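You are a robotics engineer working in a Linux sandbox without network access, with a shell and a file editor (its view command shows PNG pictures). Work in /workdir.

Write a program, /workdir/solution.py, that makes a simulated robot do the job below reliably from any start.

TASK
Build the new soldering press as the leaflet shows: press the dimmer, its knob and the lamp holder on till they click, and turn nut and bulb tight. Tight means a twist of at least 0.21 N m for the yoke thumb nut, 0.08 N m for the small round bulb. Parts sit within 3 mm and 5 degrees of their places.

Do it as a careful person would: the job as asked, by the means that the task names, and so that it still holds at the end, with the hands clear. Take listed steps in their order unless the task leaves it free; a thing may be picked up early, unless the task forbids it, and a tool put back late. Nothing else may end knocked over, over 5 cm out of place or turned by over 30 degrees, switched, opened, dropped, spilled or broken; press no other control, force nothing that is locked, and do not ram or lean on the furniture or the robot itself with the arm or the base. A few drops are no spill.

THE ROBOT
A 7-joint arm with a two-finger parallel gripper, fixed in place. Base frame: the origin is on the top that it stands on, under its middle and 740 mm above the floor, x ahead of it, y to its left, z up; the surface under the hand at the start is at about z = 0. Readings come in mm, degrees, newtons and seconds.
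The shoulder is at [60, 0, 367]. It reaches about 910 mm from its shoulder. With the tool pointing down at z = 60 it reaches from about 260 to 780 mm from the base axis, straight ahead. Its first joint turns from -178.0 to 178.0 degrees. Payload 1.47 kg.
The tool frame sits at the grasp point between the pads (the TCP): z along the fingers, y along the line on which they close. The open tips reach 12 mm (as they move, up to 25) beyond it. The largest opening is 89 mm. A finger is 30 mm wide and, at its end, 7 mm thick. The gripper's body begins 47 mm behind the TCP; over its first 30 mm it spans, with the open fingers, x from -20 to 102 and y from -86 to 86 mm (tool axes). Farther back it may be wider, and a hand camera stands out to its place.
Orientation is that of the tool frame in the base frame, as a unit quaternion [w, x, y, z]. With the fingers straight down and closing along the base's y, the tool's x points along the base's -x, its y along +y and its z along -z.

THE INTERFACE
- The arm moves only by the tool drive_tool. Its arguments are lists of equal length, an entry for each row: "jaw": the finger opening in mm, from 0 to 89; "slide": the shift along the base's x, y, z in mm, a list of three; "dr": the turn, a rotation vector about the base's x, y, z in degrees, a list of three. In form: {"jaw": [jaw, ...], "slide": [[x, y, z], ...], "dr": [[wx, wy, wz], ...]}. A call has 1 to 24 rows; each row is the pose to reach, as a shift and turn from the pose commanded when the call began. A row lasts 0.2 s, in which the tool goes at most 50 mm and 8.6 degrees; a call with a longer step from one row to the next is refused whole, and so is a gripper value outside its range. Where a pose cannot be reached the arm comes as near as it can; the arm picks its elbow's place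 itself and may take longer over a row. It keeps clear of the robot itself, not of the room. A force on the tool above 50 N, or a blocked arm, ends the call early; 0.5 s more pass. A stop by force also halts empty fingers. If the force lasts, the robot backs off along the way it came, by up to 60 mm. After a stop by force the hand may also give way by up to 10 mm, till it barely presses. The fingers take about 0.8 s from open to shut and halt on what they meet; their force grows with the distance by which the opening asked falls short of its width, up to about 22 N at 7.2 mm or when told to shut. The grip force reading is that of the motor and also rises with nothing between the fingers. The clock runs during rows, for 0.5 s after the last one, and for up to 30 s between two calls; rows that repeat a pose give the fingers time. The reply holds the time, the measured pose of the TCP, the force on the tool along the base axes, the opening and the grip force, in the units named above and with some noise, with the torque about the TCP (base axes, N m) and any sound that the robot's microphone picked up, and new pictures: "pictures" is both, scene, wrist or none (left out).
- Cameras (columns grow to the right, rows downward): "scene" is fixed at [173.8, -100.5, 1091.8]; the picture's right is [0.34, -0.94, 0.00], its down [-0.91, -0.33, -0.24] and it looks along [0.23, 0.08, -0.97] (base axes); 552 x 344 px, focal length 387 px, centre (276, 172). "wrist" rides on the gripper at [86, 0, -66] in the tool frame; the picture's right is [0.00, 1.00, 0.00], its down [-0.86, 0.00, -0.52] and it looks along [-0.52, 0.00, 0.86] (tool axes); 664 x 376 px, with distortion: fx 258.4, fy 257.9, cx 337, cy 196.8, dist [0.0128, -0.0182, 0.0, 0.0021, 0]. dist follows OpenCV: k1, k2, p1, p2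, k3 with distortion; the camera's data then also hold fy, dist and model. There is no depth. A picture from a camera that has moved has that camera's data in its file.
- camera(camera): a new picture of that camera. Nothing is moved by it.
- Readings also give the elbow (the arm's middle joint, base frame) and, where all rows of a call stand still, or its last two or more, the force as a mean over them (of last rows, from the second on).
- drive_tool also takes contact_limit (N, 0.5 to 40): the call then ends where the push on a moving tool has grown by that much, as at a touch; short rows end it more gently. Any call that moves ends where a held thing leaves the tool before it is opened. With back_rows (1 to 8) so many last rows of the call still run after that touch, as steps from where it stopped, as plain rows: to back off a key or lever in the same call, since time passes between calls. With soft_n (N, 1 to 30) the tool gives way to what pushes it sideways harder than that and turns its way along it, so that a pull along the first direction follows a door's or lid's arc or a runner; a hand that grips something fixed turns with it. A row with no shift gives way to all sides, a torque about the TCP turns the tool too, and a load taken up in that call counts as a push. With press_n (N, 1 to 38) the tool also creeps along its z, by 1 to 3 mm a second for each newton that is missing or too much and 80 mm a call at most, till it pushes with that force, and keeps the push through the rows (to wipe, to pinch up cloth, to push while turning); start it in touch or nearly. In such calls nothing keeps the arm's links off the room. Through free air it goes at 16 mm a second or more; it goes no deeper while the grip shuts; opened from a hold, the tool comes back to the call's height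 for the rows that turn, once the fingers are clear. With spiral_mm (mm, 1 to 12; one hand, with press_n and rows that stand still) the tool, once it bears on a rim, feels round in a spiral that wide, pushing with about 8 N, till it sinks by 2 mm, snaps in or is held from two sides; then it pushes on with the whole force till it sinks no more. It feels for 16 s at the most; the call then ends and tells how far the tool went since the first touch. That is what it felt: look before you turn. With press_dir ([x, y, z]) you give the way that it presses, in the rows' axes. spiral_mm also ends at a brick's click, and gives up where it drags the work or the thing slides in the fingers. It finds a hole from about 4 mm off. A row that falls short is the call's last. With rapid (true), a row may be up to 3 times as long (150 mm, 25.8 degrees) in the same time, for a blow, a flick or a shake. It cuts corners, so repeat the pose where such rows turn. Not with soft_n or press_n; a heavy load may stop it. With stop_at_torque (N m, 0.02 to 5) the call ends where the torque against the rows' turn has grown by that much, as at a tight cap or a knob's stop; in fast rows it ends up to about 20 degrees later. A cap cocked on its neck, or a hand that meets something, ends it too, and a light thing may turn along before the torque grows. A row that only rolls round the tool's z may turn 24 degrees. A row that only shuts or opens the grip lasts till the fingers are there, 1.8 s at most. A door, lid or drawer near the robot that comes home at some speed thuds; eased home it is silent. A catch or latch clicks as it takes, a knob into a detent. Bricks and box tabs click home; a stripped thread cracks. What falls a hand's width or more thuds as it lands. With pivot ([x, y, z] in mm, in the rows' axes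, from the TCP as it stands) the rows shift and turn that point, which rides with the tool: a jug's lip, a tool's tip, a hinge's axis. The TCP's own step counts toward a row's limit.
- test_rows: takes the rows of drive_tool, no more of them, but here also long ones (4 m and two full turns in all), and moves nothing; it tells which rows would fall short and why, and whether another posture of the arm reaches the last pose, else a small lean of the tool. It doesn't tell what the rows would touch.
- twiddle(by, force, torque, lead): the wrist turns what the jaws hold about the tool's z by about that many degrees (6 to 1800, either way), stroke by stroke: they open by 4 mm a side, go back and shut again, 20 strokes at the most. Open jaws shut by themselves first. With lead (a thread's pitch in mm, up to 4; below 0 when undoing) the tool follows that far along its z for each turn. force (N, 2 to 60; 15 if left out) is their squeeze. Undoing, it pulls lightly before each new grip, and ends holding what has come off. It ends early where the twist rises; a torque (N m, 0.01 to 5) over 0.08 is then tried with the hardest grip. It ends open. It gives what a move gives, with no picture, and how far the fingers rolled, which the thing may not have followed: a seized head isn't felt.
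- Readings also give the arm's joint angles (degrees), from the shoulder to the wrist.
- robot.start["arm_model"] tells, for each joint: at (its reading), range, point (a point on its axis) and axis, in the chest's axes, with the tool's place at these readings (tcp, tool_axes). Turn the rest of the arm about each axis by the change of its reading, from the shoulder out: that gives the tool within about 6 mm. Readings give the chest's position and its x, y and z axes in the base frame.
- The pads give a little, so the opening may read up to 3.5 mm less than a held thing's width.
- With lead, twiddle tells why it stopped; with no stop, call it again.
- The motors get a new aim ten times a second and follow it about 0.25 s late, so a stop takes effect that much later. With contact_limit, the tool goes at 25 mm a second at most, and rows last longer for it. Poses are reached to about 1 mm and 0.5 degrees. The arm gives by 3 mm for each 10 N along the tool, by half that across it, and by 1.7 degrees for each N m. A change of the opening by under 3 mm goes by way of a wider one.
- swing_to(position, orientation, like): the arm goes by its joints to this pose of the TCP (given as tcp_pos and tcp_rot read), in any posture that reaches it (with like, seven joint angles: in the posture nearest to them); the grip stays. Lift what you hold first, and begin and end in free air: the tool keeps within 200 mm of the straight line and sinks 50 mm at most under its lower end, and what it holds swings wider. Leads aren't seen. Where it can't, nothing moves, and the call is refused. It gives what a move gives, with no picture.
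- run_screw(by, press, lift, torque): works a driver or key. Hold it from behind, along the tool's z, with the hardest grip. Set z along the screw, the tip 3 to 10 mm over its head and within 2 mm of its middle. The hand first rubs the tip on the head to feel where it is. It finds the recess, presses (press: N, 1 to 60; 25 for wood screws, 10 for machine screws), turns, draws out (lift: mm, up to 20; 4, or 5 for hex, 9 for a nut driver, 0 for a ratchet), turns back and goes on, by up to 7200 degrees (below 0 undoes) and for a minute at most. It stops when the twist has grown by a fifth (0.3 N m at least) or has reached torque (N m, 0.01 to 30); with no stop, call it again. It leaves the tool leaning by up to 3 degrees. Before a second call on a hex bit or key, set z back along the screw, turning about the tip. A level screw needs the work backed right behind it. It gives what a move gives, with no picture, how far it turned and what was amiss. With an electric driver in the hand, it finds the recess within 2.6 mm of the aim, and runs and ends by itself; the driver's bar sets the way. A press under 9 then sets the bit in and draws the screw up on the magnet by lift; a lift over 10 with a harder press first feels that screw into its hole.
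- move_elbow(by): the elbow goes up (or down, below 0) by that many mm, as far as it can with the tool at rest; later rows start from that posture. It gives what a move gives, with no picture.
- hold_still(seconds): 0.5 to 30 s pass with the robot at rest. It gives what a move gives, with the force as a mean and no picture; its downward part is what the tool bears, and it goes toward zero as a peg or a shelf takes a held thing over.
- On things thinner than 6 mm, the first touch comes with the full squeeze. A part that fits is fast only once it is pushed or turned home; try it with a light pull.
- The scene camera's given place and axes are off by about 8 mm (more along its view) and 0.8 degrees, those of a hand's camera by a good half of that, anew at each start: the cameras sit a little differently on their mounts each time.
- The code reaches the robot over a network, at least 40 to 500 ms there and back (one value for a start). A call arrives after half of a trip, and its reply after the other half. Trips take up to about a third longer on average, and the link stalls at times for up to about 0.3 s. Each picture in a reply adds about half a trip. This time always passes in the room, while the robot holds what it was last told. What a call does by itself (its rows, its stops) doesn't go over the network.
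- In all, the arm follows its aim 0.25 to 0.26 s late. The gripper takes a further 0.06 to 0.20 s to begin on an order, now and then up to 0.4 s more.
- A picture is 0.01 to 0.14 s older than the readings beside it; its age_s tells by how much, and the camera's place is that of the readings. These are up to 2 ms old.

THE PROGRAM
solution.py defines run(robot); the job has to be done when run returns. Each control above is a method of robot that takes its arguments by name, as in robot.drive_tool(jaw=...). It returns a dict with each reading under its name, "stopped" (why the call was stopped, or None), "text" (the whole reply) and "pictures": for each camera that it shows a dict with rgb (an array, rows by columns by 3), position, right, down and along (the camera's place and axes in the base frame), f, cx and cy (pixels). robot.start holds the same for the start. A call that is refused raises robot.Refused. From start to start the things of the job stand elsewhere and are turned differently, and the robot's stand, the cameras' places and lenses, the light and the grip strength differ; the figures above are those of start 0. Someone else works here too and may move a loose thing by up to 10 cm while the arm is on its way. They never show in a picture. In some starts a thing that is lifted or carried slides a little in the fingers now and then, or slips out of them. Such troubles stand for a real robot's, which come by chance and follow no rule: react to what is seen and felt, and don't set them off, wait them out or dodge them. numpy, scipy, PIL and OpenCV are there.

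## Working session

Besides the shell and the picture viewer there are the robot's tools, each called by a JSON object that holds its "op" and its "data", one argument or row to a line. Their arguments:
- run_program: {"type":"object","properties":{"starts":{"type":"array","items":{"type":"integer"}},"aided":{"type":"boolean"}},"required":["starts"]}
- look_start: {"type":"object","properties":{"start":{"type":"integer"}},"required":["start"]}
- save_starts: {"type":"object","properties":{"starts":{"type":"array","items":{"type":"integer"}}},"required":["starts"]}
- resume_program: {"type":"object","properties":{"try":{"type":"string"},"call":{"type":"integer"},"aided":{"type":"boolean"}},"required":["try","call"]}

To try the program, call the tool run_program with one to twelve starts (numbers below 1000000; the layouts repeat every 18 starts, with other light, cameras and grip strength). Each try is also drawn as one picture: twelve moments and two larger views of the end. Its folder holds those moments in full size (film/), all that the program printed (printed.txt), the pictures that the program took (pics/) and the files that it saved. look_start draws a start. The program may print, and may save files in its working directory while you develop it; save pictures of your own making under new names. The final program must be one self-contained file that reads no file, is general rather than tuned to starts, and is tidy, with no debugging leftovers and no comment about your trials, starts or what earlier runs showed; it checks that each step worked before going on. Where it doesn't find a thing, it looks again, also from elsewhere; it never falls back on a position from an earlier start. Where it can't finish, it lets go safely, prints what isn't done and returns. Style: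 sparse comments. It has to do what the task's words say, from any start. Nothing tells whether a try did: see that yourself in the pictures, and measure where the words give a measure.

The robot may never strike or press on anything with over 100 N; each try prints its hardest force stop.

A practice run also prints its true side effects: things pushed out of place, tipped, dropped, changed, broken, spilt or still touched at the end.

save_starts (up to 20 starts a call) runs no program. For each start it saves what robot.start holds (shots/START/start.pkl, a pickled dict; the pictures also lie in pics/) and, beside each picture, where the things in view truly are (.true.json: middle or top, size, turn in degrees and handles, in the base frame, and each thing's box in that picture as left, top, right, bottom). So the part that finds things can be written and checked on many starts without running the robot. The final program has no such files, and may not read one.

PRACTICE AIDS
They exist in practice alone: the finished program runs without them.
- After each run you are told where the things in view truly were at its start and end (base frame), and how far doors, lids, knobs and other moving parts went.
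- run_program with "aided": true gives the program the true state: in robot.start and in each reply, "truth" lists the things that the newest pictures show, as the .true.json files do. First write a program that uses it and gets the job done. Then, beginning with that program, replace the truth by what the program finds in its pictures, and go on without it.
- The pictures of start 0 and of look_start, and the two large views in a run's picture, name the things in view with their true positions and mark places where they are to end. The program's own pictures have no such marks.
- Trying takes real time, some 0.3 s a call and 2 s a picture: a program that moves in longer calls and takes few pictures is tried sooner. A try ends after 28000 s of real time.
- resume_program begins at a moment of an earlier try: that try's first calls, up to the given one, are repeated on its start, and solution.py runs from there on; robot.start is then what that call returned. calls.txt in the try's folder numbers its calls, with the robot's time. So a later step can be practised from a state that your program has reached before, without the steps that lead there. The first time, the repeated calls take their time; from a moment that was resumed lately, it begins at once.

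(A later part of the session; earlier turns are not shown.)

```bash
cd /workdir; ls; ls runs | tail -20; wc -l src/*.py dev/*.py; grep -E "UNDO|CLOSED|NIPPED|landed|ramp|plain|stop P|after|twiddle|TROUBLE|HEARD" runs/026_start*/notes.txt | cut -c1-220 | head -250
```

```text
dev
pics
runs
shots
solution.py
src
start0
v
022_start3
022_start7
023_start12
023_start7
024_start1
024_start15
024_start4
024_start6
024_start8
024_start9
025_start0
025_start16
025_start7
025_start8
026_start0
026_start1
026_start16
026_start4
026_start7
026_start8
    92 src/10_geometry.py
   202 src/20_shapes.py
   194 src/30_parts.py
   148 src/40_kinematics.py
   211 src/45_fitting.py
    72 src/47_search.py
   200 src/50_arm.py
   287 src/55_watch.py
   172 src/60_grasp.py
   103 src/65_handle.py
   120 src/68_mount.py
   133 src/69_screw.py
   129 src/70_job.py
     6 dev/allscenes.py
    47 dev/arm0.py
    33 dev/base0.py
    13 dev/build.py
    15 dev/cam.py
    15 dev/crops.py
    92 dev/exp1.py
    28 dev/exp2.py
    24 dev/exp3.py
    26 dev/exp4.py
    70 dev/exp5.py
    96 dev/exp6.py
    11 dev/fk0.py
    15 dev/gripview.py
   233 dev/k.py
    13 dev/leaf.py
   101 dev/lib.py
    12 dev/m1.py
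    30 dev/m2.py
    33 dev/m3.py
    37 dev/m4.py
    22 dev/m5.py
    45 dev/measure.py
     8 dev/mont.py
    21 dev/skip.py
     9 dev/sub.py
    47 dev/survey0.py
    12 dev/t1.py
    20 dev/t10.py
    15 dev/t11.py
    23 dev/t12.py
    16 dev/t13.py
    10 dev/t14.py
    20 dev/t15.py
    16 dev/t16.py
    16 dev/t17.py
     7 dev/t18.py
    10 dev/t2.py
     8 dev/t3.py
     9 dev/t4.py
    16 dev/t5.py
    22 dev/t6.py
    16 dev/t7.py
    17 dev/t8.py
    20 dev/t9.py
    73 dev/wrap.py
  3511 total
runs/026_start0/notes.txt:59/98s HEARD snap in drive_tool
runs/026_start0/notes.txt:114/168s HEARD pop in drive_tool
runs/026_start0/notes.txt:154/246s UNDO 0.040:-0.2 0.060:-1.0 0.080:-1.2 0.100:-2.1 0.125:-1.6
runs/026_start0/notes.txt:171/268s HEARD snap in drive_tool
runs/026_start0/notes.txt:186/290s landed 1 [-0.1 -0.0 -0.1]
runs/026_start0/notes.txt:187/293s ramp 3.3 44.5 3.9 side -0.44
runs/026_start0/notes.txt:187/293s CLOSED ok [0.0 0.5 -0.0]
runs/026_start0/notes.txt:188/295s plain P 0 tq 2.00 turned 7.0 dz 0.1 F [2.1 1.7 -0.1] M 0.05 grip 4.7 
runs/026_start0/notes.txt:188/295s NIPPED 0 ok [0.3 0.4 0.1]
runs/026_start0/notes.txt:189/296s HEARD pop in drive_tool
runs/026_start0/notes.txt:198/311s UNDO 0.060:0.2 0.080:-0.2 0.100:-1.1 0.125:-9.6 free M -0.04
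runs/026_start0/notes.txt:214/335s HEARD snap in drive_tool
runs/026_start0/notes.txt:233/361s landed 3 [-0.3 -0.0 0.0]
runs/026_start0/notes.txt:238/368s CLOSED ok [-0.1 0.7 0.2]
runs/026_start0/notes.txt:239/375s HEARD pop in drive_tool
runs/026_start0/notes.txt:239/375s stop P 0 tq 0.11 turned 22.2 dz -0.1 F [0.3 0.1 0.5] M -0.06 grip 8.6 
runs/026_start0/notes.txt:239/375s NIPPED 1 popped [0.1 0.2 0.1]
runs/026_start0/notes.txt:249/390s UNDO 0.060:0.1 0.080:-0.5 0.100:-0.8 0.125:-9.8 free M -0.06
runs/026_start0/notes.txt:264/412s HEARD snap in drive_tool
runs/026_start0/notes.txt:285/439s landed 4 [0.2 -0.1 -0.0]
runs/026_start0/notes.txt:286/443s ramp 3.6 45.0 6.3 side -0.29
runs/026_start0/notes.txt:286/443s CLOSED ok [0.2 0.5 0.2]
runs/026_start0/notes.txt:287/446s stop P 0 tq 0.11 turned 6.3 dz -0.1 F [0.2 1.2 0.0] M -0.08 grip 6.1 STOPPED
runs/026_start0/notes.txt:288/448s after P 0 tq 2.00 turned 4.2 dz -0.3 F [-0.3 -0.3 0.3] M 0.11 grip 5.9 
runs/026_start0/notes.txt:288/448s NIPPED 2 ok [0.2 0.4 -0.2]
runs/026_start0/notes.txt:291/452s HEARD pop in drive_tool
runs/026_start0/notes.txt:302/468s UNDO 0.060:0.1 0.080:-0.4 0.100:-1.5 0.125:-3.2 0.150:-4.6 0.180:-2.4
runs/026_start0/notes.txt:316/489s HEARD snap in drive_tool
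runs/026_start0/notes.txt:331/510s landed 1 [-0.7 -0.0 0.2]
runs/026_start0/notes.txt:334/515s HEARD pop in drive_tool
runs/026_start0/notes.txt:336/517s CLOSED popped [-0.6 0.2 0.3]
runs/026_start0/notes.txt:349/535s UNDO 0.060:-0.1 0.080:-0.6 0.100:-0.8 0.125:-4.4 0.150:-4.4 0.180:-1.5
runs/026_start0/notes.txt:364/557s HEARD snap in drive_tool
runs/026_start0/notes.txt:383/582s landed 3 [0.0 0.1 0.0]
runs/026_start0/notes.txt:384/586s ramp 3.2 44.7 4.8 side -0.39
runs/026_start0/notes.txt:384/586s CLOSED ok [0.0 0.5 0.1]
runs/026_start0/notes.txt:385/587s stop P 0 tq 0.11 turned 0.4 dz 0.0 F [-0.3 0.4 -0.6] M 0.03 grip 4.5 STOPPED
runs/026_start0/notes.txt:385/587s NIPPED 1 ok [-0.5 0.5 0.1]
runs/026_start0/notes.txt:388/591s HEARD pop in drive_tool
runs/026_start0/notes.txt:399/608s UNDO 0.060:0.2 0.080:-1.5 0.100:-2.1 0.125:-3.7 0.150:-4.4 0.180:-4.3
runs/026_start0/notes.txt:415/630s HEARD snap in drive_tool
runs/026_start0/notes.txt:448/669s landed 10 [-0.1 -0.4 0.7]
runs/026_start0/notes.txt:451/672s HEARD pop in drive_tool
runs/026_start0/notes.txt:451/672s CLOSED popped [0.2 -0.1 0.5]
runs/026_start0/notes.txt:464/690s UNDO 0.060:-0.6 0.080:-0.7 0.100:-3.4 0.125:-1.7 0.150:-2.3 0.180:-3.9
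runs/026_start0/notes.txt:TROUBLE bulb: the fingers met something at the holder
runs/026_start0/notes.txt:484/716s HEARD snap in drive_tool
runs/026_start0/notes.txt:509/748s HEARD pop in drive_tool
runs/026_start0/notes.txt:549/824s UNDO 0.040:-0.3 0.060:-1.1 0.080:-1.5 0.100:-1.3 0.125:-2.0
runs/026_start0/notes.txt:566/849s HEARD snap in drive_tool
runs/026_start0/notes.txt:581/871s landed 1 [0.3 0.1 0.6]
runs/026_start0/notes.txt:582/874s HEARD pop in drive_tool
runs/026_start0/notes.txt:582/874s ramp 3.3 44.4 4.4 side -0.04
runs/026_start0/notes.txt:582/874s CLOSED popped [0.2 0.2 0.7]
runs/026_start0/notes.txt:595/893s UNDO 0.060:-0.4 0.080:-0.4 0.100:-2.7 0.125:-3.7 0.150:-2.0 0.180:-3.6
runs/026_start0/notes.txt:611/918s HEARD snap in drive_tool
runs/026_start0/notes.txt:628/940s landed 2 [-0.3 0.1 0.1]
runs/026_start0/notes.txt:631/945s CLOSED ok [-0.2 0.4 0.2]
runs/026_start0/notes.txt:632/947s HEARD pop in drive_tool
runs/026_start0/notes.txt:632/947s stop P 0 tq 0.11 turned 4.2 dz -0.2 F [-0.1 -0.3 0.1] M 0.00 grip 2.0 STOPPED
runs/026_start0/notes.txt:632/947s NIPPED 1 popped [1.1 -0.4 -0.0]
runs/026_start0/notes.txt:646/967s UNDO 0.060:-0.6 0.080:-0.7 0.100:-3.3 0.125:-2.2 0.150:-3.5 0.180:-5.4
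runs/026_start0/notes.txt:662/991s HEARD snap in drive_tool
runs/026_start0/notes.txt:TROUBLE step time guard bulb
runs/026_start0/notes.txt:727/1091s HEARD thud in swing_to
runs/026_start0/notes.txt:TROUBLE right rod: the right rod slipped out of the fingers
runs/026_start0/notes.txt:TROUBLE right rod: the right rod is not in its seat
runs/026_start0/notes.txt:813/1209s STOP the force on the tool passed its limit at 59 N (the readings are from after the stop); the
runs/026_start0/notes.txt:TROUBLE right rod: stopped on the way: the force on the tool passed its limit at 59 N (the readings are from after the stop); the commanded pose is now the measured one
runs/026_start0/notes.txt:814/1212s HEARD thud in drive_tool
runs/026_start0/notes.txt:TROUBLE yoke: the yoke is not in its seat
runs/026_start0/notes.txt:TROUBLE yoke: the yoke is not in its seat
runs/026_start0/notes.txt:TROUBLE yoke: the yoke is not in its seat
runs/026_start0/notes.txt:TROUBLE nut: no clear way
runs/026_start0/notes.txt:1019/1564s twiddle stops so far: 1, the hardest at 59 N | fingers rolled: 950.0 | strokes: 6 | stopped: the grip shut on nothing []
runs/026_start0/notes.txt:1022/1570s UNDO 0.120:-9.6 free M -0.04
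runs/026_start0/notes.txt:TROUBLE nut: the nut is not screwed home
runs/026_start0/notes.txt:1052/1674s twiddle stops so far: 1, the hardest at 59 N | fingers rolled: 1090.0 | strokes: 8 | stopped: the twist at the wrist rose to the torque asked for []
runs/026_start0/notes.txt:1058/1686s UNDO 0.120:-9.2 0.160:-0.5 0.200:-0.7 0.240:-9.2 free M -0.08
runs/026_start1/notes.txt:91/152s HEARD snap in drive_tool
runs/026_start1/notes.txt:145/229s HEARD pop in drive_tool
runs/026_start1/notes.txt:183/310s UNDO 0.040:-0.3 0.060:-0.6 0.080:-1.0 0.100:-8.9 free M 0.00
runs/026_start1/notes.txt:198/334s HEARD snap in drive_tool
runs/026_start1/notes.txt:215/363s landed 1 [0.3 0.1 0.2]
runs/026_start1/notes.txt:216/367s ramp 3.6 44.8 6.4 side -0.49
runs/026_start1/notes.txt:216/367s CLOSED ok [0.3 0.4 0.2]
runs/026_start1/notes.txt:217/369s HEARD pop in drive_tool
runs/026_start1/notes.txt:217/369s plain P 0 tq 2.00 turned 7.3 dz -0.2 F [-0.1 -0.1 0.3] M 0.01 grip 5.7 
runs/026_start1/notes.txt:217/369s NIPPED 0 popped [-0.2 0.0 0.0]
runs/026_start1/notes.txt:225/383s UNDO 0.060:-0.3 0.080:-0.9 0.100:-9.1 free M 0.01
runs/026_start1/notes.txt:242/409s HEARD snap in drive_tool
runs/026_start1/notes.txt:259/437s landed 1 [-0.4 -0.0 -0.2]
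runs/026_start1/notes.txt:263/442s HEARD pop in drive_tool
runs/026_start1/notes.txt:263/442s CLOSED popped [0.1 -0.3 -0.0]
runs/026_start1/notes.txt:268/451s UNDO 0.060:-0.6 0.080:-8.8 free M -0.02
runs/026_start1/notes.txt:285/478s HEARD snap in drive_tool
runs/026_start1/notes.txt:306/509s landed 3 [0.1 0.1 0.1]
runs/026_start1/notes.txt:307/513s ramp 3.6 45.0 6.1 side -0.09
runs/026_start1/notes.txt:307/513s CLOSED ok [0.3 0.3 0.1]
runs/026_start1/notes.txt:308/518s stop P 0 tq 0.11 turned 8.4 dz -0.1 F [-0.4 0.6 0.2] M -0.09 grip 6.3 STOPPED
runs/026_start1/notes.txt:309/520s after P 0 tq 2.00 turned 4.4 dz 0.0 F [-0.3 0.0 0.3] M 0.14 grip 5.6 
runs/026_start1/notes.txt:309/520s NIPPED 2 ok [0.3 0.3 0.0]
runs/026_start1/notes.txt:312/524s HEARD pop in drive_tool
runs/026_start1/notes.txt:321/539s UNDO 0.060:-0.5 0.080:-0.7 0.100:-0.3 0.125:-1.2 0.150:-9.1 free M -0.10
runs/026_start1/notes.txt:343/571s HEARD snap in drive_tool
runs/026_start1/notes.txt:360/597s landed 1 [-0.4 -0.1 -0.0]
runs/026_start1/notes.txt:364/603s CLOSED ok [-0.2 0.1 0.4]
runs/026_start1/notes.txt:365/605s plain P 0 tq 2.00 turned 7.6 dz -0.1 F [0.4 -0.2 -0.2] M 0.13 grip 6.9 
runs/026_start1/notes.txt:365/605s NIPPED 0 ok [-0.1 0.2 0.3]
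runs/026_start1/notes.txt:368/610s HEARD pop in drive_tool
runs/026_start1/notes.txt:377/625s UNDO 0.060:-0.4 0.080:0.2 0.100:-0.6 0.125:-1.1 0.150:-9.8 free M -0.07
runs/026_start1/notes.txt:394/652s HEARD snap in drive_tool
runs/026_start1/notes.txt:411/679s landed 1 [-0.6 -0.1 0.1]
runs/026_start1/notes.txt:412/682s ramp 3.7 44.6 5.0 side -0.08
runs/026_start1/notes.txt:412/682s CLOSED ok [-0.6 0.1 -0.0]
runs/026_start1/notes.txt:413/684s stop P 0 tq 0.11 turned 0.7 dz 0.0 F [-0.3 0.4 0.6] M -0.04 grip 5.0 STOPPED
runs/026_start1/notes.txt:413/684s NIPPED 1 ok [-0.6 0.1 -0.0]
runs/026_start1/notes.txt:416/688s HEARD pop in drive_tool
runs/026_start1/notes.txt:427/707s UNDO 0.060:-0.1 0.080:-0.1 0.100:-0.5 0.125:-2.0 0.150:-3.5 0.180:-8.6 free M -0.06
runs/026_start1/notes.txt:443/732s HEARD snap in drive_tool
runs/026_start1/notes.txt:462/761s landed 2 [0.2 -0.1 -0.1]
runs/026_start1/notes.txt:467/770s CLOSED ok [0.3 0.5 0.5]
runs/026_start1/notes.txt:468/770s stop P 0 tq 0.11 turned 0.7 dz 0.0 F [-1.4 0.2 -0.3] M -0.15 grip 10.2 STOPPED
runs/026_start1/notes.txt:469/772s after P 0 tq 2.00 turned 4.1 dz 0.0 F [0.0 0.7 -0.5] M 0.28 grip 10.2 
runs/026_start1/notes.txt:469/772s NIPPED 2 ok [0.6 0.6 0.5]
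runs/026_start1/notes.txt:472/777s HEARD pop in drive_tool
runs/026_start1/notes.txt:481/791s UNDO 0.060:-0.2 0.080:0.2 0.100:-0.6 0.125:-0.8 0.150:-9.4 free M -0.06
runs/026_start1/notes.txt:503/819s HEARD snap in drive_tool
runs/026_start1/notes.txt:TROUBLE nut: the nut is no longer there
runs/026_start1/notes.txt:671/1130s twiddle fingers rolled: 1140.0 | strokes: 7 []
runs/026_start1/notes.txt:673/1190s twiddle fingers rolled: 890.0 | strokes: 6 []
runs/026_start1/notes.txt:675/1214s twiddle fingers rolled: 135.0 | strokes: 3 | stopped: the twist at the wrist rose to the torque asked for []
runs/026_start1/notes.txt:683/1225s UNDO 0.120:0.0 0.160:-0.1 0.200:-0.3 0.240:-0.4 0.280:-0.4 0.320:-9.4 free M -0.16
runs/026_start16/notes.txt:58/102s HEARD snap in drive_tool
runs/026_start16/notes.txt:111/170s HEARD pop in drive_tool
runs/026_start16/notes.txt:151/250s UNDO 0.040:0.3 0.060:-0.2 0.080:-1.2 0.100:-6.1 0.125:-4.1
runs/026_start16/notes.txt:167/275s HEARD snap in drive_tool
runs/026_start16/notes.txt:188/301s landed 4 [0.1 -0.1 -0.2]
runs/026_start16/notes.txt:189/304s ramp 3.7 44.8 4.7 side 0.00
runs/026_start16/notes.txt:189/304s CLOSED ok [0.1 0.3 -0.4]
runs/026_start16/notes.txt:190/306s plain P 0 tq 2.00 turned 7.2 dz -0.1 F [-0.7 -0.7 1.0] M 0.10 grip 4.5 
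runs/026_start16/notes.txt:190/306s NIPPED 0 ok [0.3 0.3 -0.5]
runs/026_start16/notes.txt:193/311s HEARD pop in drive_tool
runs/026_start16/notes.txt:202/324s UNDO 0.060:-0.3 0.080:-0.2 0.100:-0.5 0.125:-1.2 0.150:-9.3 free M -0.05
runs/026_start16/notes.txt:227/354s HEARD snap in drive_tool
runs/026_start16/notes.txt:262/397s landed 10 [0.1 -0.3 -0.3]
runs/026_start16/notes.txt:267/404s CLOSED ok [0.1 0.4 0.0]
runs/026_start16/notes.txt:268/406s stop P 0 tq 0.11 turned 4.2 dz 0.0 F [0.8 0.6 -0.1] M -0.03 grip 8.5 STOPPED
runs/026_start16/notes.txt:268/406s NIPPED 1 ok [0.1 0.4 0.0]
runs/026_start16/notes.txt:271/410s HEARD pop in drive_tool
runs/026_start16/notes.txt:278/421s UNDO 0.060:-0.5 0.080:-0.5 0.100:-0.8 0.125:-8.9 free M -0.09
runs/026_start16/notes.txt:295/448s HEARD snap in drive_tool
runs/026_start16/notes.txt:324/481s landed 8 [0.0 0.0 -0.0]
runs/026_start16/notes.txt:325/485s ramp 3.4 44.4 3.8 side -0.53
runs/026_start16/notes.txt:325/485s CLOSED ok [0.0 0.4 -0.1]
runs/026_start16/notes.txt:326/491s HEARD pop in drive_tool
runs/026_start16/notes.txt:326/491s stop P 0 tq 0.11 turned 21.7 dz 0.8 F [-0.7 -0.3 0.3] M 0.00 grip 4.8 
runs/026_start16/notes.txt:326/491s NIPPED 2 popped [-0.1 -0.3 0.7]
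runs/026_start16/notes.txt:336/506s UNDO 0.060:-0.1 0.080:-0.3 0.100:-1.1 0.125:-9.1 free M -0.05
runs/026_start16/notes.txt:354/532s HEARD snap in drive_tool
runs/026_start16/notes.txt:371/556s landed 1 [-0.4 -0.1 0.4]
runs/026_start16/notes.txt:376/563s CLOSED ok [-0.4 0.4 0.4]
runs/026_start16/notes.txt:377/565s HEARD pop in drive_tool
runs/026_start16/notes.txt:377/565s plain P 0 tq 2.00 turned 7.7 dz -0.1 F [-0.3 0.5 -0.3] M 0.02 grip 8.9 
runs/026_start16/notes.txt:377/565s NIPPED 0 popped [0.0 -0.2 0.3]
runs/026_start16/notes.txt:387/580s UNDO 0.060:0.0 0.080:-0.6 0.100:-1.0 0.125:-8.6 free M -0.07
runs/026_start16/notes.txt:404/606s HEARD snap in drive_tool
runs/026_start16/notes.txt:421/628s landed 2 [0.5 -0.0 0.6]
runs/026_start16/notes.txt:422/632s ramp 3.7 44.5 5.9 side -0.74
runs/026_start16/notes.txt:422/632s CLOSED ok [0.4 0.4 0.7]
runs/026_start16/notes.txt:423/638s HEARD pop in drive_tool
runs/026_start16/notes.txt:423/638s stop P 0 tq 0.11 turned 22.2 dz -0.2 F [0.0 1.2 2.5] M 0.01 grip 6.1 
runs/026_start16/notes.txt:423/638s NIPPED 1 popped [0.3 -0.4 0.5]
runs/026_start16/notes.txt:431/650s UNDO 0.060:-0.4 0.080:-0.7 0.100:-9.4 free M 0.00
runs/026_start16/notes.txt:447/676s HEARD snap in drive_tool
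runs/026_start16/notes.txt:472/707s landed 6 [0.4 0.1 -0.1]
runs/026_start16/notes.txt:475/712s CLOSED ok [-0.6 0.3 0.5]
runs/026_start16/notes.txt:476/713s HEARD pop in drive_tool
runs/026_start16/notes.txt:476/713s stop P 0 tq 0.11 turned 2.1 dz -0.2 F [0.0 0.5 0.2] M 0.02 grip 1.9 STOPPED
runs/026_start16/notes.txt:476/713s NIPPED 2 popped [-0.2 -0.9 0.3]
runs/026_start16/notes.txt:484/725s UNDO 0.060:-0.3 0.080:-0.8 0.100:-8.5 free M -0.04
runs/026_start16/notes.txt:495/743s HEARD snap in drive_tool
runs/026_start16/notes.txt:657/1025s twiddle fingers rolled: 1140.0 | strokes: 7 []
runs/026_start16/notes.txt:659/1084s twiddle fingers rolled: 900.0 | strokes: 6 []
runs/026_start16/notes.txt:661/1107s twiddle fingers rolled: 136.0 | strokes: 3 | stopped: the twist at the wrist rose to the torque asked for []
runs/026_start16/notes.txt:669/1118s UNDO 0.120:-0.3 0.160:-0.5 0.200:-0.5 0.240:-0.5 0.280:-0.6 0.320:-9.2 free M -0.05
runs/026_start4/notes.txt:67/133s HEARD snap in drive_tool
runs/026_start4/notes.txt:115/202s HEARD pop in drive_tool
runs/026_start4/notes.txt:153/284s UNDO 0.040:-0.3 0.060:-1.0 0.080:-1.2 0.100:-8.0 free M -0.02
runs/026_start4/notes.txt:172/310s HEARD snap in drive_tool
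runs/026_start4/notes.txt:187/334s landed 1 [-0.2 -0.1 -0.2]
runs/026_start4/notes.txt:188/337s ramp 3.2 44.8 5.3 side -0.12
runs/026_start4/notes.txt:188/337s CLOSED ok [-0.2 0.4 -0.3]
runs/026_start4/notes.txt:189/340s HEARD pop in drive_tool
runs/026_start4/notes.txt:189/340s plain P 0 tq 2.00 turned 7.0 dz 0.2 F [-0.2 -0.3 0.4] M 0.00 grip 5.3 
runs/026_start4/notes.txt:189/340s NIPPED 0 popped [-0.0 -0.1 -0.1]
runs/026_start4/notes.txt:199/357s UNDO 0.060:-0.5 0.080:-1.3 0.100:-1.2 0.125:-8.5 free M -0.06
runs/026_start4/notes.txt:216/383s HEARD snap in drive_tool
runs/026_start4/notes.txt:237/412s landed 4 [0.3 -0.1 -0.2]
runs/026_start4/notes.txt:242/420s CLOSED ok [0.4 0.1 -0.1]
runs/026_start4/notes.txt:243/426s HEARD pop in drive_tool
runs/026_start4/notes.txt:243/426s stop P 0 tq 0.11 turned 21.0 dz -0.1 F [-0.1 -0.2 -0.1] M -0.04 grip 7.0 
runs/026_start4/notes.txt:243/426s NIPPED 1 popped [0.1 0.2 -0.2]
runs/026_start4/notes.txt:255/449s UNDO 0.060:-0.5 0.080:-0.6 0.100:-9.0 0.125:-3.1 0.150:-8.8 free M -0.11
runs/026_start4/notes.txt:273/476s HEARD snap in drive_tool
runs/026_start4/notes.txt:294/506s landed 4 [0.3 0.0 -0.4]
runs/026_start4/notes.txt:295/510s ramp 3.9 45.0 5.0 side -0.56
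runs/026_start4/notes.txt:295/510s CLOSED ok [-0.1 0.5 0.3]
runs/026_start4/notes.txt:296/515s HEARD pop in drive_tool
runs/026_start4/notes.txt:296/515s stop P 0 tq 0.11 turned 21.1 dz -0.1 F [0.2 0.3 1.3] M 0.02 grip 5.5 
runs/026_start4/notes.txt:296/515s NIPPED 2 popped [-0.1 0.1 0.2]
runs/026_start4/notes.txt:300/523s UNDO 0.060:-8.7 free M 0.00
runs/026_start4/notes.txt:318/550s HEARD snap in drive_tool
runs/026_start4/notes.txt:343/584s landed 6 [0.1 0.1 -0.2]
runs/026_start4/notes.txt:348/592s CLOSED ok [0.4 0.0 -0.5]
runs/026_start4/notes.txt:349/594s HEARD pop in drive_tool
runs/026_start4/notes.txt:349/594s plain P 0 tq 2.00 turned 6.3 dz -0.1 F [-0.4 -0.7 0.7] M -0.02 grip 9.7 
runs/026_start4/notes.txt:349/594s NIPPED 0 popped [0.3 -0.1 -0.6]
runs/026_start4/notes.txt:361/615s UNDO 0.060:-0.6 0.080:-2.1 0.100:-1.2 0.125:-5.3 0.150:-8.6 free M 0.00
runs/026_start4/notes.txt:TROUBLE bulb: the fingers met something at the holder
runs/026_start4/notes.txt:TROUBLE bulb: the holder is not between the fingers
runs/026_start4/notes.txt:TROUBLE bulb: the holder is not between the fingers
runs/026_start4/notes.txt:TROUBLE left rod: the holder is not between the fingers
runs/026_start4/notes.txt:TROUBLE left rod: the holder is no longer there
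runs/026_start4/notes.txt:TROUBLE left rod: the holder is not between the fingers
runs/026_start4/notes.txt:TROUBLE right rod: the holder is no longer there
runs/026_start4/notes.txt:TROUBLE right rod: the holder is no longer there
runs/026_start4/notes.txt:TROUBLE right rod: the holder is no longer there
runs/026_start4/notes.txt:TROUBLE yoke: the holder is no longer there
runs/026_start4/notes.txt:TROUBLE yoke: the holder is no longer there
runs/026_start4/notes.txt:TROUBLE yoke: the holder is no longer there
runs/026_start4/notes.txt:TROUBLE nut: the holder is no longer there
runs/026_start4/notes.txt:TROUBLE nut: the holder is no longer there
runs/026_start4/notes.txt:TROUBLE nut: the holder is no longer there
runs/026_start7/notes.txt:63/127s HEARD snap in drive_tool
runs/026_start7/notes.txt:123/234s HEARD pop in drive_tool
runs/026_start7/notes.txt:161/322s UNDO 0.040:0.1 0.060:-0.3 0.080:-0.7 0.100:-9.1 free M -0.06
runs/026_start7/notes.txt:178/350s HEARD snap in drive_tool
runs/026_start7/notes.txt:213/401s landed 10 [0.3 -0.3 -0.5]
runs/026_start7/notes.txt:214/405s ramp 3.8 44.5 4.8 side -0.15
runs/026_start7/notes.txt:214/405s CLOSED ok [0.4 0.0 -0.6]
runs/026_start7/notes.txt:215/407s plain P 0 tq 2.00 turned 7.5 dz 0.0 F [0.0 -1.0 0.2] M 0.07 grip 5.3 
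runs/026_start7/notes.txt:215/407s NIPPED 0 ok [0.4 -0.0 -0.6]
runs/026_start7/notes.txt:218/412s HEARD pop in drive_tool
runs/026_start7/notes.txt:225/425s UNDO 0.060:0.2 0.080:-0.5 0.100:-0.9 0.125:-9.2 free M -0.06
runs/026_start7/notes.txt:242/454s HEARD snap in drive_tool
runs/026_start7/notes.txt:261/485s landed 2 [-0.2 -0.0 -0.1]
runs/026_start7/notes.txt:265/492s CLOSED ok [-0.3 0.5 -0.1]
runs/026_start7/notes.txt:266/500s HEARD pop in drive_tool
runs/026_start7/notes.txt:266/500s stop P 0 tq 0.11 turned 22.2 dz -0.2 F [0.3 -0.3 0.7] M 0.02 grip 5.9 
```

```bash
cd /workdir; cat dev/exp6.py; cat dev/exp5.py
```

```text
SKIP = ['anvil', 'nest', 'dimmer', 'knob', 'left spacer', 'right spacer', 'left spring', 'right spring', 'carriage', 'guard', 'iron']
def _axis(self, step, T, q, free):
    pairs = [(a, a + 180) for a in free if a + 180 in free]; spots = []
    for angle in sorted(pairs[len(pairs) // 2], key=lambda a: abs(a - self.joints[6])):
        self.go(shift(BACK * Z) @ T @ turn(Z, angle), q + angle * WRIST)
        self.refit(self.base, [self.snap()])
        spots.append(apply(self.base.pose, STEPS['holder' if step.part == 'bulb' else 'nut'].seat[:3, 3]))
    return np.mean(spots, 0)
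Turner.thread_axis = _axis
def _tr(self):
    r = self.call('camera', camera='scene')
    return [(t['name'][-6:], t['centre'], t['yaw']) for t in r.get('truth') or [] if t['name'][-4:] in ('bulb', 'lder', ' nut')]
def _turn(self, tag, angle, rate, P, tq):
    j = self.joints[6]; z = self.tool[2, 3]; n = int(abs(angle) / rate)
    opt = dict(press_n=P, press_dir=[0, 0, -1]) if P else {}
    self.rows([self.aim @ turn(Z, angle * (i + 1) / n) for i in range(n)], stop_at_torque=tq, **opt)
    note(tag, 'P', P, 'tq %.2f' % tq, 'turned', self.joints[6] - j, 'dz', self.tool[2, 3] - z, 'F', self.force, 'M %.2f' % self.reading['ft_torque'][2], 'grip', self.reading['grasp_force'], 'STOPPED' if self.reading['stopped'] else '')
    return bool(self.reading['stopped'])
def _land(self, goal, q):
    aim = goal
    for k in range(10):
        self.swing(aim @ turn(Z, 2 * (-1) ** k), q); self.call('hold_still', seconds=0.5); self.resume()
        miss = (inv(self.tool) @ goal)[:3, 3]
        if abs(miss[1]) < 0.15 and abs(miss[0]) < 0.8: break
        aim = shift(0.6 * (goal - self.tool)[:3, 3] * (1, 1, 0)) @ aim
    note('landed', k + 1, miss)
def _ladder(self, P, rungs):
    out = []
    for tq in rungs:
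        opt = dict(press_n=P, press_dir=[0, 0, -1]) if P else {}
        if P: self.rows([self.aim] * 4, **opt)
        j = self.joints[6]
        self.rows([self.aim @ turn(Z, -(i + 1)) for i in range(10)], stop_at_torque=tq, **opt)
        out.append('%.3f:%.1f' % (tq, self.joints[6] - j))
        if not self.reading['stopped']: out.append('free M %.2f' % self.reading['ft_torque'][2]); break
    note('UNDO', *out)
def _tighten(self, step):
    W = self.width = self.parts[step.part].grips[0][1]
    self.set_jaw(W + SLACK)
    step.thread = step.thread._replace(stroke=150)
    ends = self.stroke_ends(step); A = ends[0]; span = ends[1][1][6] - A[1][6]
    self.go(shift(BACK * Z) @ A[0], A[1]); self.touch(A[0], 4)
    if step.part == 'bulb':
        def run(angle):
            self.swing(*A); self.set_jaw(0)
            self.rows([self.aim] * 3, press_n=5, press_dir=[0, 0, -1])
            _turn(self, 'run', angle, 10, 5, 0.2)
        for k in range(6):
            run(span); self.set_jaw(W + SLACK)
        run(30); _ladder(self, 20, (0.04, 0.06, 0.08, 0.1, 0.125)); self.set_jaw(W + SLACK)
        for k in range(6):
            run(50); self.set_jaw(W + SLACK); self.back_off(); self.secure(); self.width = W; self.set_jaw(W + SLACK)
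            step.thread = step.thread._replace(stroke=10); pops = self.pops
            B = self.stroke_ends(step)[0]
            self.go(shift(BACK * Z) @ B[0], B[1]); self.touch(B[0], 4); _land(self, *B)
            if k % 2: self.pinch(5.5, W + 1.3)
            else:
                t = self.reading['t']; jaws = [W + 3.9, W + 3.9, W + 2.6, W + 1.3, W, W, W - 1.3, W - 1.3, W - 2.6, W - 2.6, W - 2.6]
                self.call('drive_tool', jaw=jaws, slide=[[0, 0, 0]] * len(jaws), dr=[[0, 0, 0]] * len(jaws)); self.jaw = jaws[-1]
                note('ramp', self.reading['t'] - t, self.opening, self.reading['grasp_force'], 'side %.2f' % self.side_force())
            note('CLOSED', 'popped' if self.pops > pops else 'ok', (inv(self.tool) @ B[0])[:3, 3])
            v = k % 3
            if self.pops == pops:
                if v == 0: _turn(self, 'plain', 8, 1, 0, 2)
                else: _turn(self, 'stop', 24, 1, 0, 0.11)
                if v == 2 and self.pops == pops: _turn(self, 'after', 5, 1, 0, 2)
                note('NIPPED', v, 'popped' if self.pops > pops else 'ok', (inv(self.tool) @ B[0])[:3, 3])
                self.set_jaw(W + SLACK)
            self.set_jaw(0); _ladder(self, 20, (0.06, 0.08, 0.1, 0.125, 0.15, 0.18)); self.set_jaw(W + SLACK)
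    else:
        for k in range(4):
            r = self.call('twiddle', by=1800, force=15, torque=0.28, lead=1.25); self.resume(); self.jaw = self.opening
            note('twiddle', r['text'].split('chest axes')[1].split('\n', 1)[-1].replace('\n', ' | '), _tr(self))
            if r['stopped']: break
        self.swing(*ends[1]); self.set_jaw(0); _ladder(self, 0, (0.12, 0.16, 0.2, 0.24, 0.28, 0.32, 0.36)); note(_tr(self))
        self.set_jaw(W + SLACK)
    self.back_off(); self.secure()
    return True
Turner.tighten = _tighten
_hover = Fitter.hover
Fitter.hover = lambda self, step: (_hover(self, step), (5, 7.5))[step.part == 'knob']
_press = Fitter.press
def _tips(self, snaps):
    if self.held is not self.parts['knob']: return _press(self, snaps)
    part = self.held; self.let_go(); self.set_jaw(0)
    G = frame(Y, X, -Z, (18 + tip_reach(0)) * Z); poses = self.seat(STEPS['knob']) @ part.spins
    costs = rate(poses, Grasps([G], [0], [0]), self.obstacles(part), 10)[:, 0] + np.array([gap(P @ G, self.tool)[1] for P in poses]) / 90
    T = poses[costs.argmin()] @ G
    self.go(shift(25 * Z) @ T); self.straight(shift(8 * Z) @ T); self.touch(shift(-3 * Z) @ T, 2, 1.3)
    note('tips at', self.tool[:3, 3] - T[:3, 3], self.force)
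    for force in (3, 5, 7, 9, 12):
        if self.snaps > snaps: break
        self.rows([shift(0.15 * self.force * (1, 1, 0)) @ self.aim] * 7, press_n=force, press_dir=[0, 0, -1])
        note('press', force, self.force, self.tool[:3, 3] - T[:3, 3], 'snaps', self.snaps, 'pops', self.pops)
    self.back_off(); self.set_jaw(40)
Fitter.press = _tips
SKIP = ['anvil', 'nest', 'left spacer', 'right spacer', 'left spring', 'right spring', 'carriage', 'guard', 'iron']
def _axis(self, step, T, q, free):
    pairs = [(a, a + 180) for a in free if a + 180 in free]; spots = []
    for angle in sorted(pairs[len(pairs) // 2], key=lambda a: abs(a - self.joints[6])):
        self.go(shift(BACK * Z) @ T @ turn(Z, angle), q + angle * WRIST)
        self.refit(self.base, [self.snap()])
        spots.append(apply(self.base.pose, STEPS['holder' if step.part == 'bulb' else 'nut'].seat[:3, 3]))
    return np.mean(spots, 0)
Turner.thread_axis = _axis
def _tr(self):
    r = self.call('camera', camera='scene')
    return [(t['name'][-6:], t['centre'], t['yaw']) for t in r.get('truth') or [] if t['name'][-4:] in ('bulb', 'lder', ' nut')]
def _turn(self, tag, angle, rate, P, tq):
    j = self.joints[6]; z = self.tool[2, 3]; n = int(abs(angle) / rate)
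    opt = dict(press_n=P, press_dir=[0, 0, -1]) if P else {}
    self.rows([self.aim @ turn(Z, angle * (i + 1) / n) for i in range(n)], stop_at_torque=tq, **opt)
    note(tag, 'P', P, 'tq %.2f' % tq, 'turned', self.joints[6] - j, 'dz', self.tool[2, 3] - z, 'F', self.force, 'M %.2f' % self.reading['ft_torque'][2], 'grip', self.reading['grasp_force'], 'STOPPED' if self.reading['stopped'] else '')
    return bool(self.reading['stopped'])
def _tighten(self, step):
    self.width = self.parts[step.part].grips[0][1]
    self.set_jaw(self.width + SLACK)
    step.thread = step.thread._replace(stroke=150)
    ends = self.stroke_ends(step); A = ends[0]; span = ends[1][1][6] - A[1][6]
    self.go(shift(BACK * Z) @ A[0], A[1]); self.touch(A[0], 4)
    def again():
        self.set_jaw(self.width + SLACK); self.swing(*A); note('truth', _tr(self))
    if step.part == 'bulb':
        for k, P in enumerate((3, 6, 6, 10, 10, 10, 14)):
            self.swing(*A); self.set_jaw(0)
            self.rows([self.aim] * 4, press_n=P, press_dir=[0, 0, -1])
            stopped = _turn(self, 'run', span, 8, P, 0.1)
            again()
            if stopped and k > 2: break
        for P in (8, 12, 16, 20):
            self.set_jaw(0); self.rows([self.aim] * 4, press_n=P, press_dir=[0, 0, -1])
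            for tq in (0.07, 0.1, 0.13, 0.17):
                if not _turn(self, 'ladder', 24, 2, P, tq): break
                _turn(self, '   ease', -1, 1, P, 1)
            again()
    else:
        for k in range(3):
            r = self.call('twiddle', by=1800, force=15, torque=0.26, lead=1.25); self.resume(); self.jaw = self.opening
            note('twiddle', r['text'].split('chest axes')[1].split('\n', 1)[-1].replace('\n', ' | '), self.tool[:3, 3] - A[0][:3, 3], self.joints[6], _tr(self))
            if r['stopped']: break
        again(); 
        for tq in (0.15, 0.22, 0.28, 0.34, 0.42, 0.5):
            self.set_jaw(0)
            if not _turn(self, 'ladder', 40, 2, 0, tq): break
            again()
        again()
    self.back_off(); self.secure()
    return True
Turner.tighten = _tighten
_hover = Fitter.hover
Fitter.hover = lambda self, step: (_hover(self, step), (5, 7.5))[step.part == 'knob']
_press = Fitter.press
def _tips(self, snaps):
    if self.held is not self.parts['knob']: return _press(self, snaps)
    part = self.held; self.let_go(); self.set_jaw(0)
    G = frame(Y, X, -Z, (18 + tip_reach(0)) * Z); poses = self.seat(STEPS['knob']) @ part.spins
    costs = rate(poses, Grasps([G], [0], [0]), self.obstacles(part), 10)[:, 0] + np.array([gap(P @ G, self.tool)[1] for P in poses]) / 90
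    T = poses[costs.argmin()] @ G
    self.go(shift(25 * Z) @ T); self.straight(shift(8 * Z) @ T); self.touch(shift(-3 * Z) @ T, 2, 1.3)
    note('tips at', self.tool[:3, 3] - T[:3, 3], self.force)
    for force in (3, 5, 7, 9, 12):
        if self.snaps > snaps: break
        self.rows([shift(0.15 * self.force * (1, 1, 0)) @ self.aim] * 7, press_n=force, press_dir=[0, 0, -1])
        note('press', force, self.force, self.tool[:3, 3] - T[:3, 3], 'snaps', self.snaps, 'pops', self.pops)
    self.back_off(); self.set_jaw(40)
Fitter.press = _tips
```

```bash
cd /workdir; for s in 7 8; do grep -E "UNDO|CLOSED|NIPPED|landed|ramp|plain|stop P|after|twiddle|TROUBLE|HEARD" runs/026_start$s/notes.txt | cut -c1-200; done
```

```text
63/127s HEARD snap in drive_tool
123/234s HEARD pop in drive_tool
161/322s UNDO 0.040:0.1 0.060:-0.3 0.080:-0.7 0.100:-9.1 free M -0.06
178/350s HEARD snap in drive_tool
213/401s landed 10 [0.3 -0.3 -0.5]
214/405s ramp 3.8 44.5 4.8 side -0.15
214/405s CLOSED ok [0.4 0.0 -0.6]
215/407s plain P 0 tq 2.00 turned 7.5 dz 0.0 F [0.0 -1.0 0.2] M 0.07 grip 5.3 
215/407s NIPPED 0 ok [0.4 -0.0 -0.6]
218/412s HEARD pop in drive_tool
225/425s UNDO 0.060:0.2 0.080:-0.5 0.100:-0.9 0.125:-9.2 free M -0.06
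242/454s HEARD snap in drive_tool
261/485s landed 2 [-0.2 -0.0 -0.1]
265/492s CLOSED ok [-0.3 0.5 -0.1]
266/500s HEARD pop in drive_tool
266/500s stop P 0 tq 0.11 turned 22.2 dz -0.2 F [0.3 -0.3 0.7] M 0.02 grip 5.9 
266/500s NIPPED 1 popped [0.1 -0.1 -0.3]
278/520s UNDO 0.060:-0.4 0.080:-0.8 0.100:-1.0 0.125:-1.8 0.150:-8.7 free M -0.04
294/548s HEARD snap in drive_tool
311/577s landed 1 [-0.1 -0.1 0.1]
312/581s ramp 3.4 44.2 4.9 side -0.25
312/581s CLOSED ok [-0.1 0.3 0.1]
313/587s HEARD pop in drive_tool
313/587s stop P 0 tq 0.11 turned 22.3 dz 0.5 F [0.7 -0.5 1.9] M -0.05 grip 5.6 
313/587s NIPPED 2 popped [-0.4 0.3 0.6]
325/609s UNDO 0.060:-0.4 0.080:-0.4 0.100:-0.8 0.125:-1.2 0.150:-8.5 free M -0.03
340/636s HEARD snap in drive_tool
359/668s landed 2 [-0.0 0.0 -0.3]
363/675s CLOSED ok [0.1 0.5 -0.2]
364/677s plain P 0 tq 2.00 turned 7.9 dz -0.2 F [0.7 2.1 0.9] M 0.16 grip 6.5 
364/677s NIPPED 0 ok [0.0 0.6 -0.4]
367/682s HEARD pop in drive_tool
376/698s UNDO 0.060:-0.3 0.080:-0.4 0.100:-0.5 0.125:-0.9 0.150:-9.1 free M -0.12
391/723s HEARD snap in drive_tool
410/756s landed 2 [-0.1 -0.1 -0.6]
411/759s ramp 3.6 44.6 3.9 side -0.20
411/759s CLOSED ok [-0.1 0.2 -0.3]
412/760s stop P 0 tq 0.11 turned 1.0 dz 0.1 F [-1.0 0.7 0.4] M 0.00 grip 4.4 STOPPED
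412/760s NIPPED 1 ok [-0.0 0.1 -0.2]
415/765s HEARD pop in drive_tool
424/782s UNDO 0.060:-0.1 0.080:-0.4 0.100:-0.6 0.125:-2.7 0.150:-8.9 free M -0.04
439/809s HEARD snap in drive_tool
458/841s landed 2 [-0.1 -0.1 -0.2]
462/848s CLOSED ok [0.1 0.3 -0.2]
463/849s stop P 0 tq 0.11 turned 1.0 dz 0.0 F [-0.9 0.7 0.2] M -0.14 grip 5.8 STOPPED
464/851s after P 0 tq 2.00 turned 4.5 dz 0.0 F [-0.8 -1.7 3.2] M 0.13 grip 7.6 
464/851s NIPPED 2 ok [0.1 0.3 -0.2]
467/856s HEARD pop in drive_tool
476/872s UNDO 0.060:0.0 0.080:-0.1 0.100:-0.6 0.125:-2.6 0.150:-8.7 free M -0.13
492/896s HEARD snap in drive_tool
689/1258s twiddle fingers rolled: 1140.0 | strokes: 7 []
691/1318s twiddle fingers rolled: 900.0 | strokes: 6 []
693/1344s twiddle fingers rolled: 128.0 | strokes: 3 | stopped: the twist at the wrist rose to the torque asked for []
701/1358s UNDO 0.120:-0.2 0.160:-0.5 0.200:-0.3 0.240:-0.3 0.280:-0.7 0.320:-9.4 free M -0.18
95/166s HEARD snap in drive_tool
154/260s HEARD pop in drive_tool
192/342s UNDO 0.040:0.6 0.060:-1.7 0.080:-0.4 0.100:-8.9 free M -0.05
207/364s HEARD snap in drive_tool
224/391s landed 1 [0.6 0.1 0.6]
225/394s ramp 3.0 44.7 5.5 side -0.15
225/394s CLOSED ok [-0.1 0.1 0.6]
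226/396s plain P 0 tq 2.00 turned 7.8 dz 0.0 F [-1.6 2.1 -0.3] M 0.12 grip 6.0 
226/396s NIPPED 0 ok [-0.1 0.1 0.6]
229/401s HEARD pop in drive_tool
236/412s UNDO 0.060:-0.3 0.080:0.3 0.100:-0.5 0.125:-9.5 free M -0.06
250/434s HEARD snap in drive_tool
267/461s landed 1 [-0.2 0.0 -0.5]
272/469s CLOSED ok [-0.2 0.2 -0.5]
273/473s stop P 0 tq 0.11 turned 8.0 dz 0.0 F [-1.5 0.0 0.2] M -0.05 grip 7.6 STOPPED
273/473s NIPPED 1 ok [-0.3 0.1 -0.5]
276/478s HEARD pop in drive_tool
283/489s UNDO 0.060:-0.4 0.080:-0.3 0.100:-1.0 0.125:-9.2 free M -0.04
297/512s HEARD snap in drive_tool
314/539s landed 1 [-0.3 0.1 -0.3]
315/543s ramp 3.6 44.9 5.5 side 0.08
315/543s CLOSED ok [-0.3 0.0 -0.2]
316/547s stop P 0 tq 0.11 turned 8.4 dz -0.1 F [-0.8 0.6 -0.4] M -0.04 grip 5.7 STOPPED
317/549s after P 0 tq 2.00 turned 4.7 dz 0.0 F [-0.6 0.4 -0.1] M 0.14 grip 5.7 
317/549s NIPPED 2 ok [-0.3 -0.1 -0.3]
320/553s HEARD pop in drive_tool
329/568s UNDO 0.060:-0.5 0.080:-0.3 0.100:-0.8 0.125:-0.9 0.150:-8.9 free M -0.12
344/593s HEARD snap in drive_tool
367/626s landed 4 [-0.3 -0.0 -0.3]
371/633s CLOSED ok [-0.3 0.1 -0.2]
372/635s plain P 0 tq 2.00 turned 7.7 dz -0.1 F [0.4 -0.5 0.1] M 0.14 grip 6.0 
372/635s NIPPED 0 ok [-0.3 -0.0 -0.3]
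375/640s HEARD pop in drive_tool
386/657s UNDO 0.060:-0.3 0.080:0.3 0.100:-0.6 0.125:-1.2 0.150:-3.1 0.180:-10.0 free M -0.10
400/681s HEARD snap in drive_tool
419/709s landed 2 [0.2 0.1 0.0]
420/713s ramp 3.5 44.3 5.9 side 0.03
420/713s CLOSED ok [0.2 0.1 0.0]
421/714s stop P 0 tq 0.11 turned 0.8 dz 0.0 F [0.1 0.0 -1.4] M -0.12 grip 5.8 STOPPED
421/714s NIPPED 1 ok [0.2 0.1 0.0]
424/718s HEARD pop in drive_tool
433/733s UNDO 0.060:0.3 0.080:-0.2 0.100:-0.8 0.125:-3.7 0.150:-9.9 free M -0.06
448/758s HEARD snap in drive_tool
473/793s landed 5 [-0.1 0.1 -0.1]
478/801s CLOSED ok [-0.0 -0.1 -0.1]
479/802s stop P 0 tq 0.11 turned 0.8 dz 0.0 F [-0.1 -0.6 1.1] M -0.12 grip 7.6 STOPPED
480/804s after P 0 tq 2.00 turned 4.4 dz 0.0 F [-0.5 -0.6 0.5] M 0.17 grip 7.4 
480/804s NIPPED 2 ok [-0.1 -0.2 -0.1]
483/808s HEARD pop in drive_tool
494/826s UNDO 0.060:-0.4 0.080:-0.5 0.100:-0.6 0.125:-1.4 0.150:-4.3 0.180:-9.6 free M -0.16
507/845s HEARD snap in drive_tool
666/1130s twiddle fingers rolled: 1130.0 | strokes: 7 []
668/1190s twiddle fingers rolled: 900.0 | strokes: 6 []
670/1214s twiddle fingers rolled: 134.0 | strokes: 3 | stopped: the twist at the wrist rose to the torque asked for []
678/1226s UNDO 0.120:-0.3 0.160:-0.5 0.200:-0.4 0.240:-0.5 0.280:-0.6 0.320:-9.4 free M -0.20
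```

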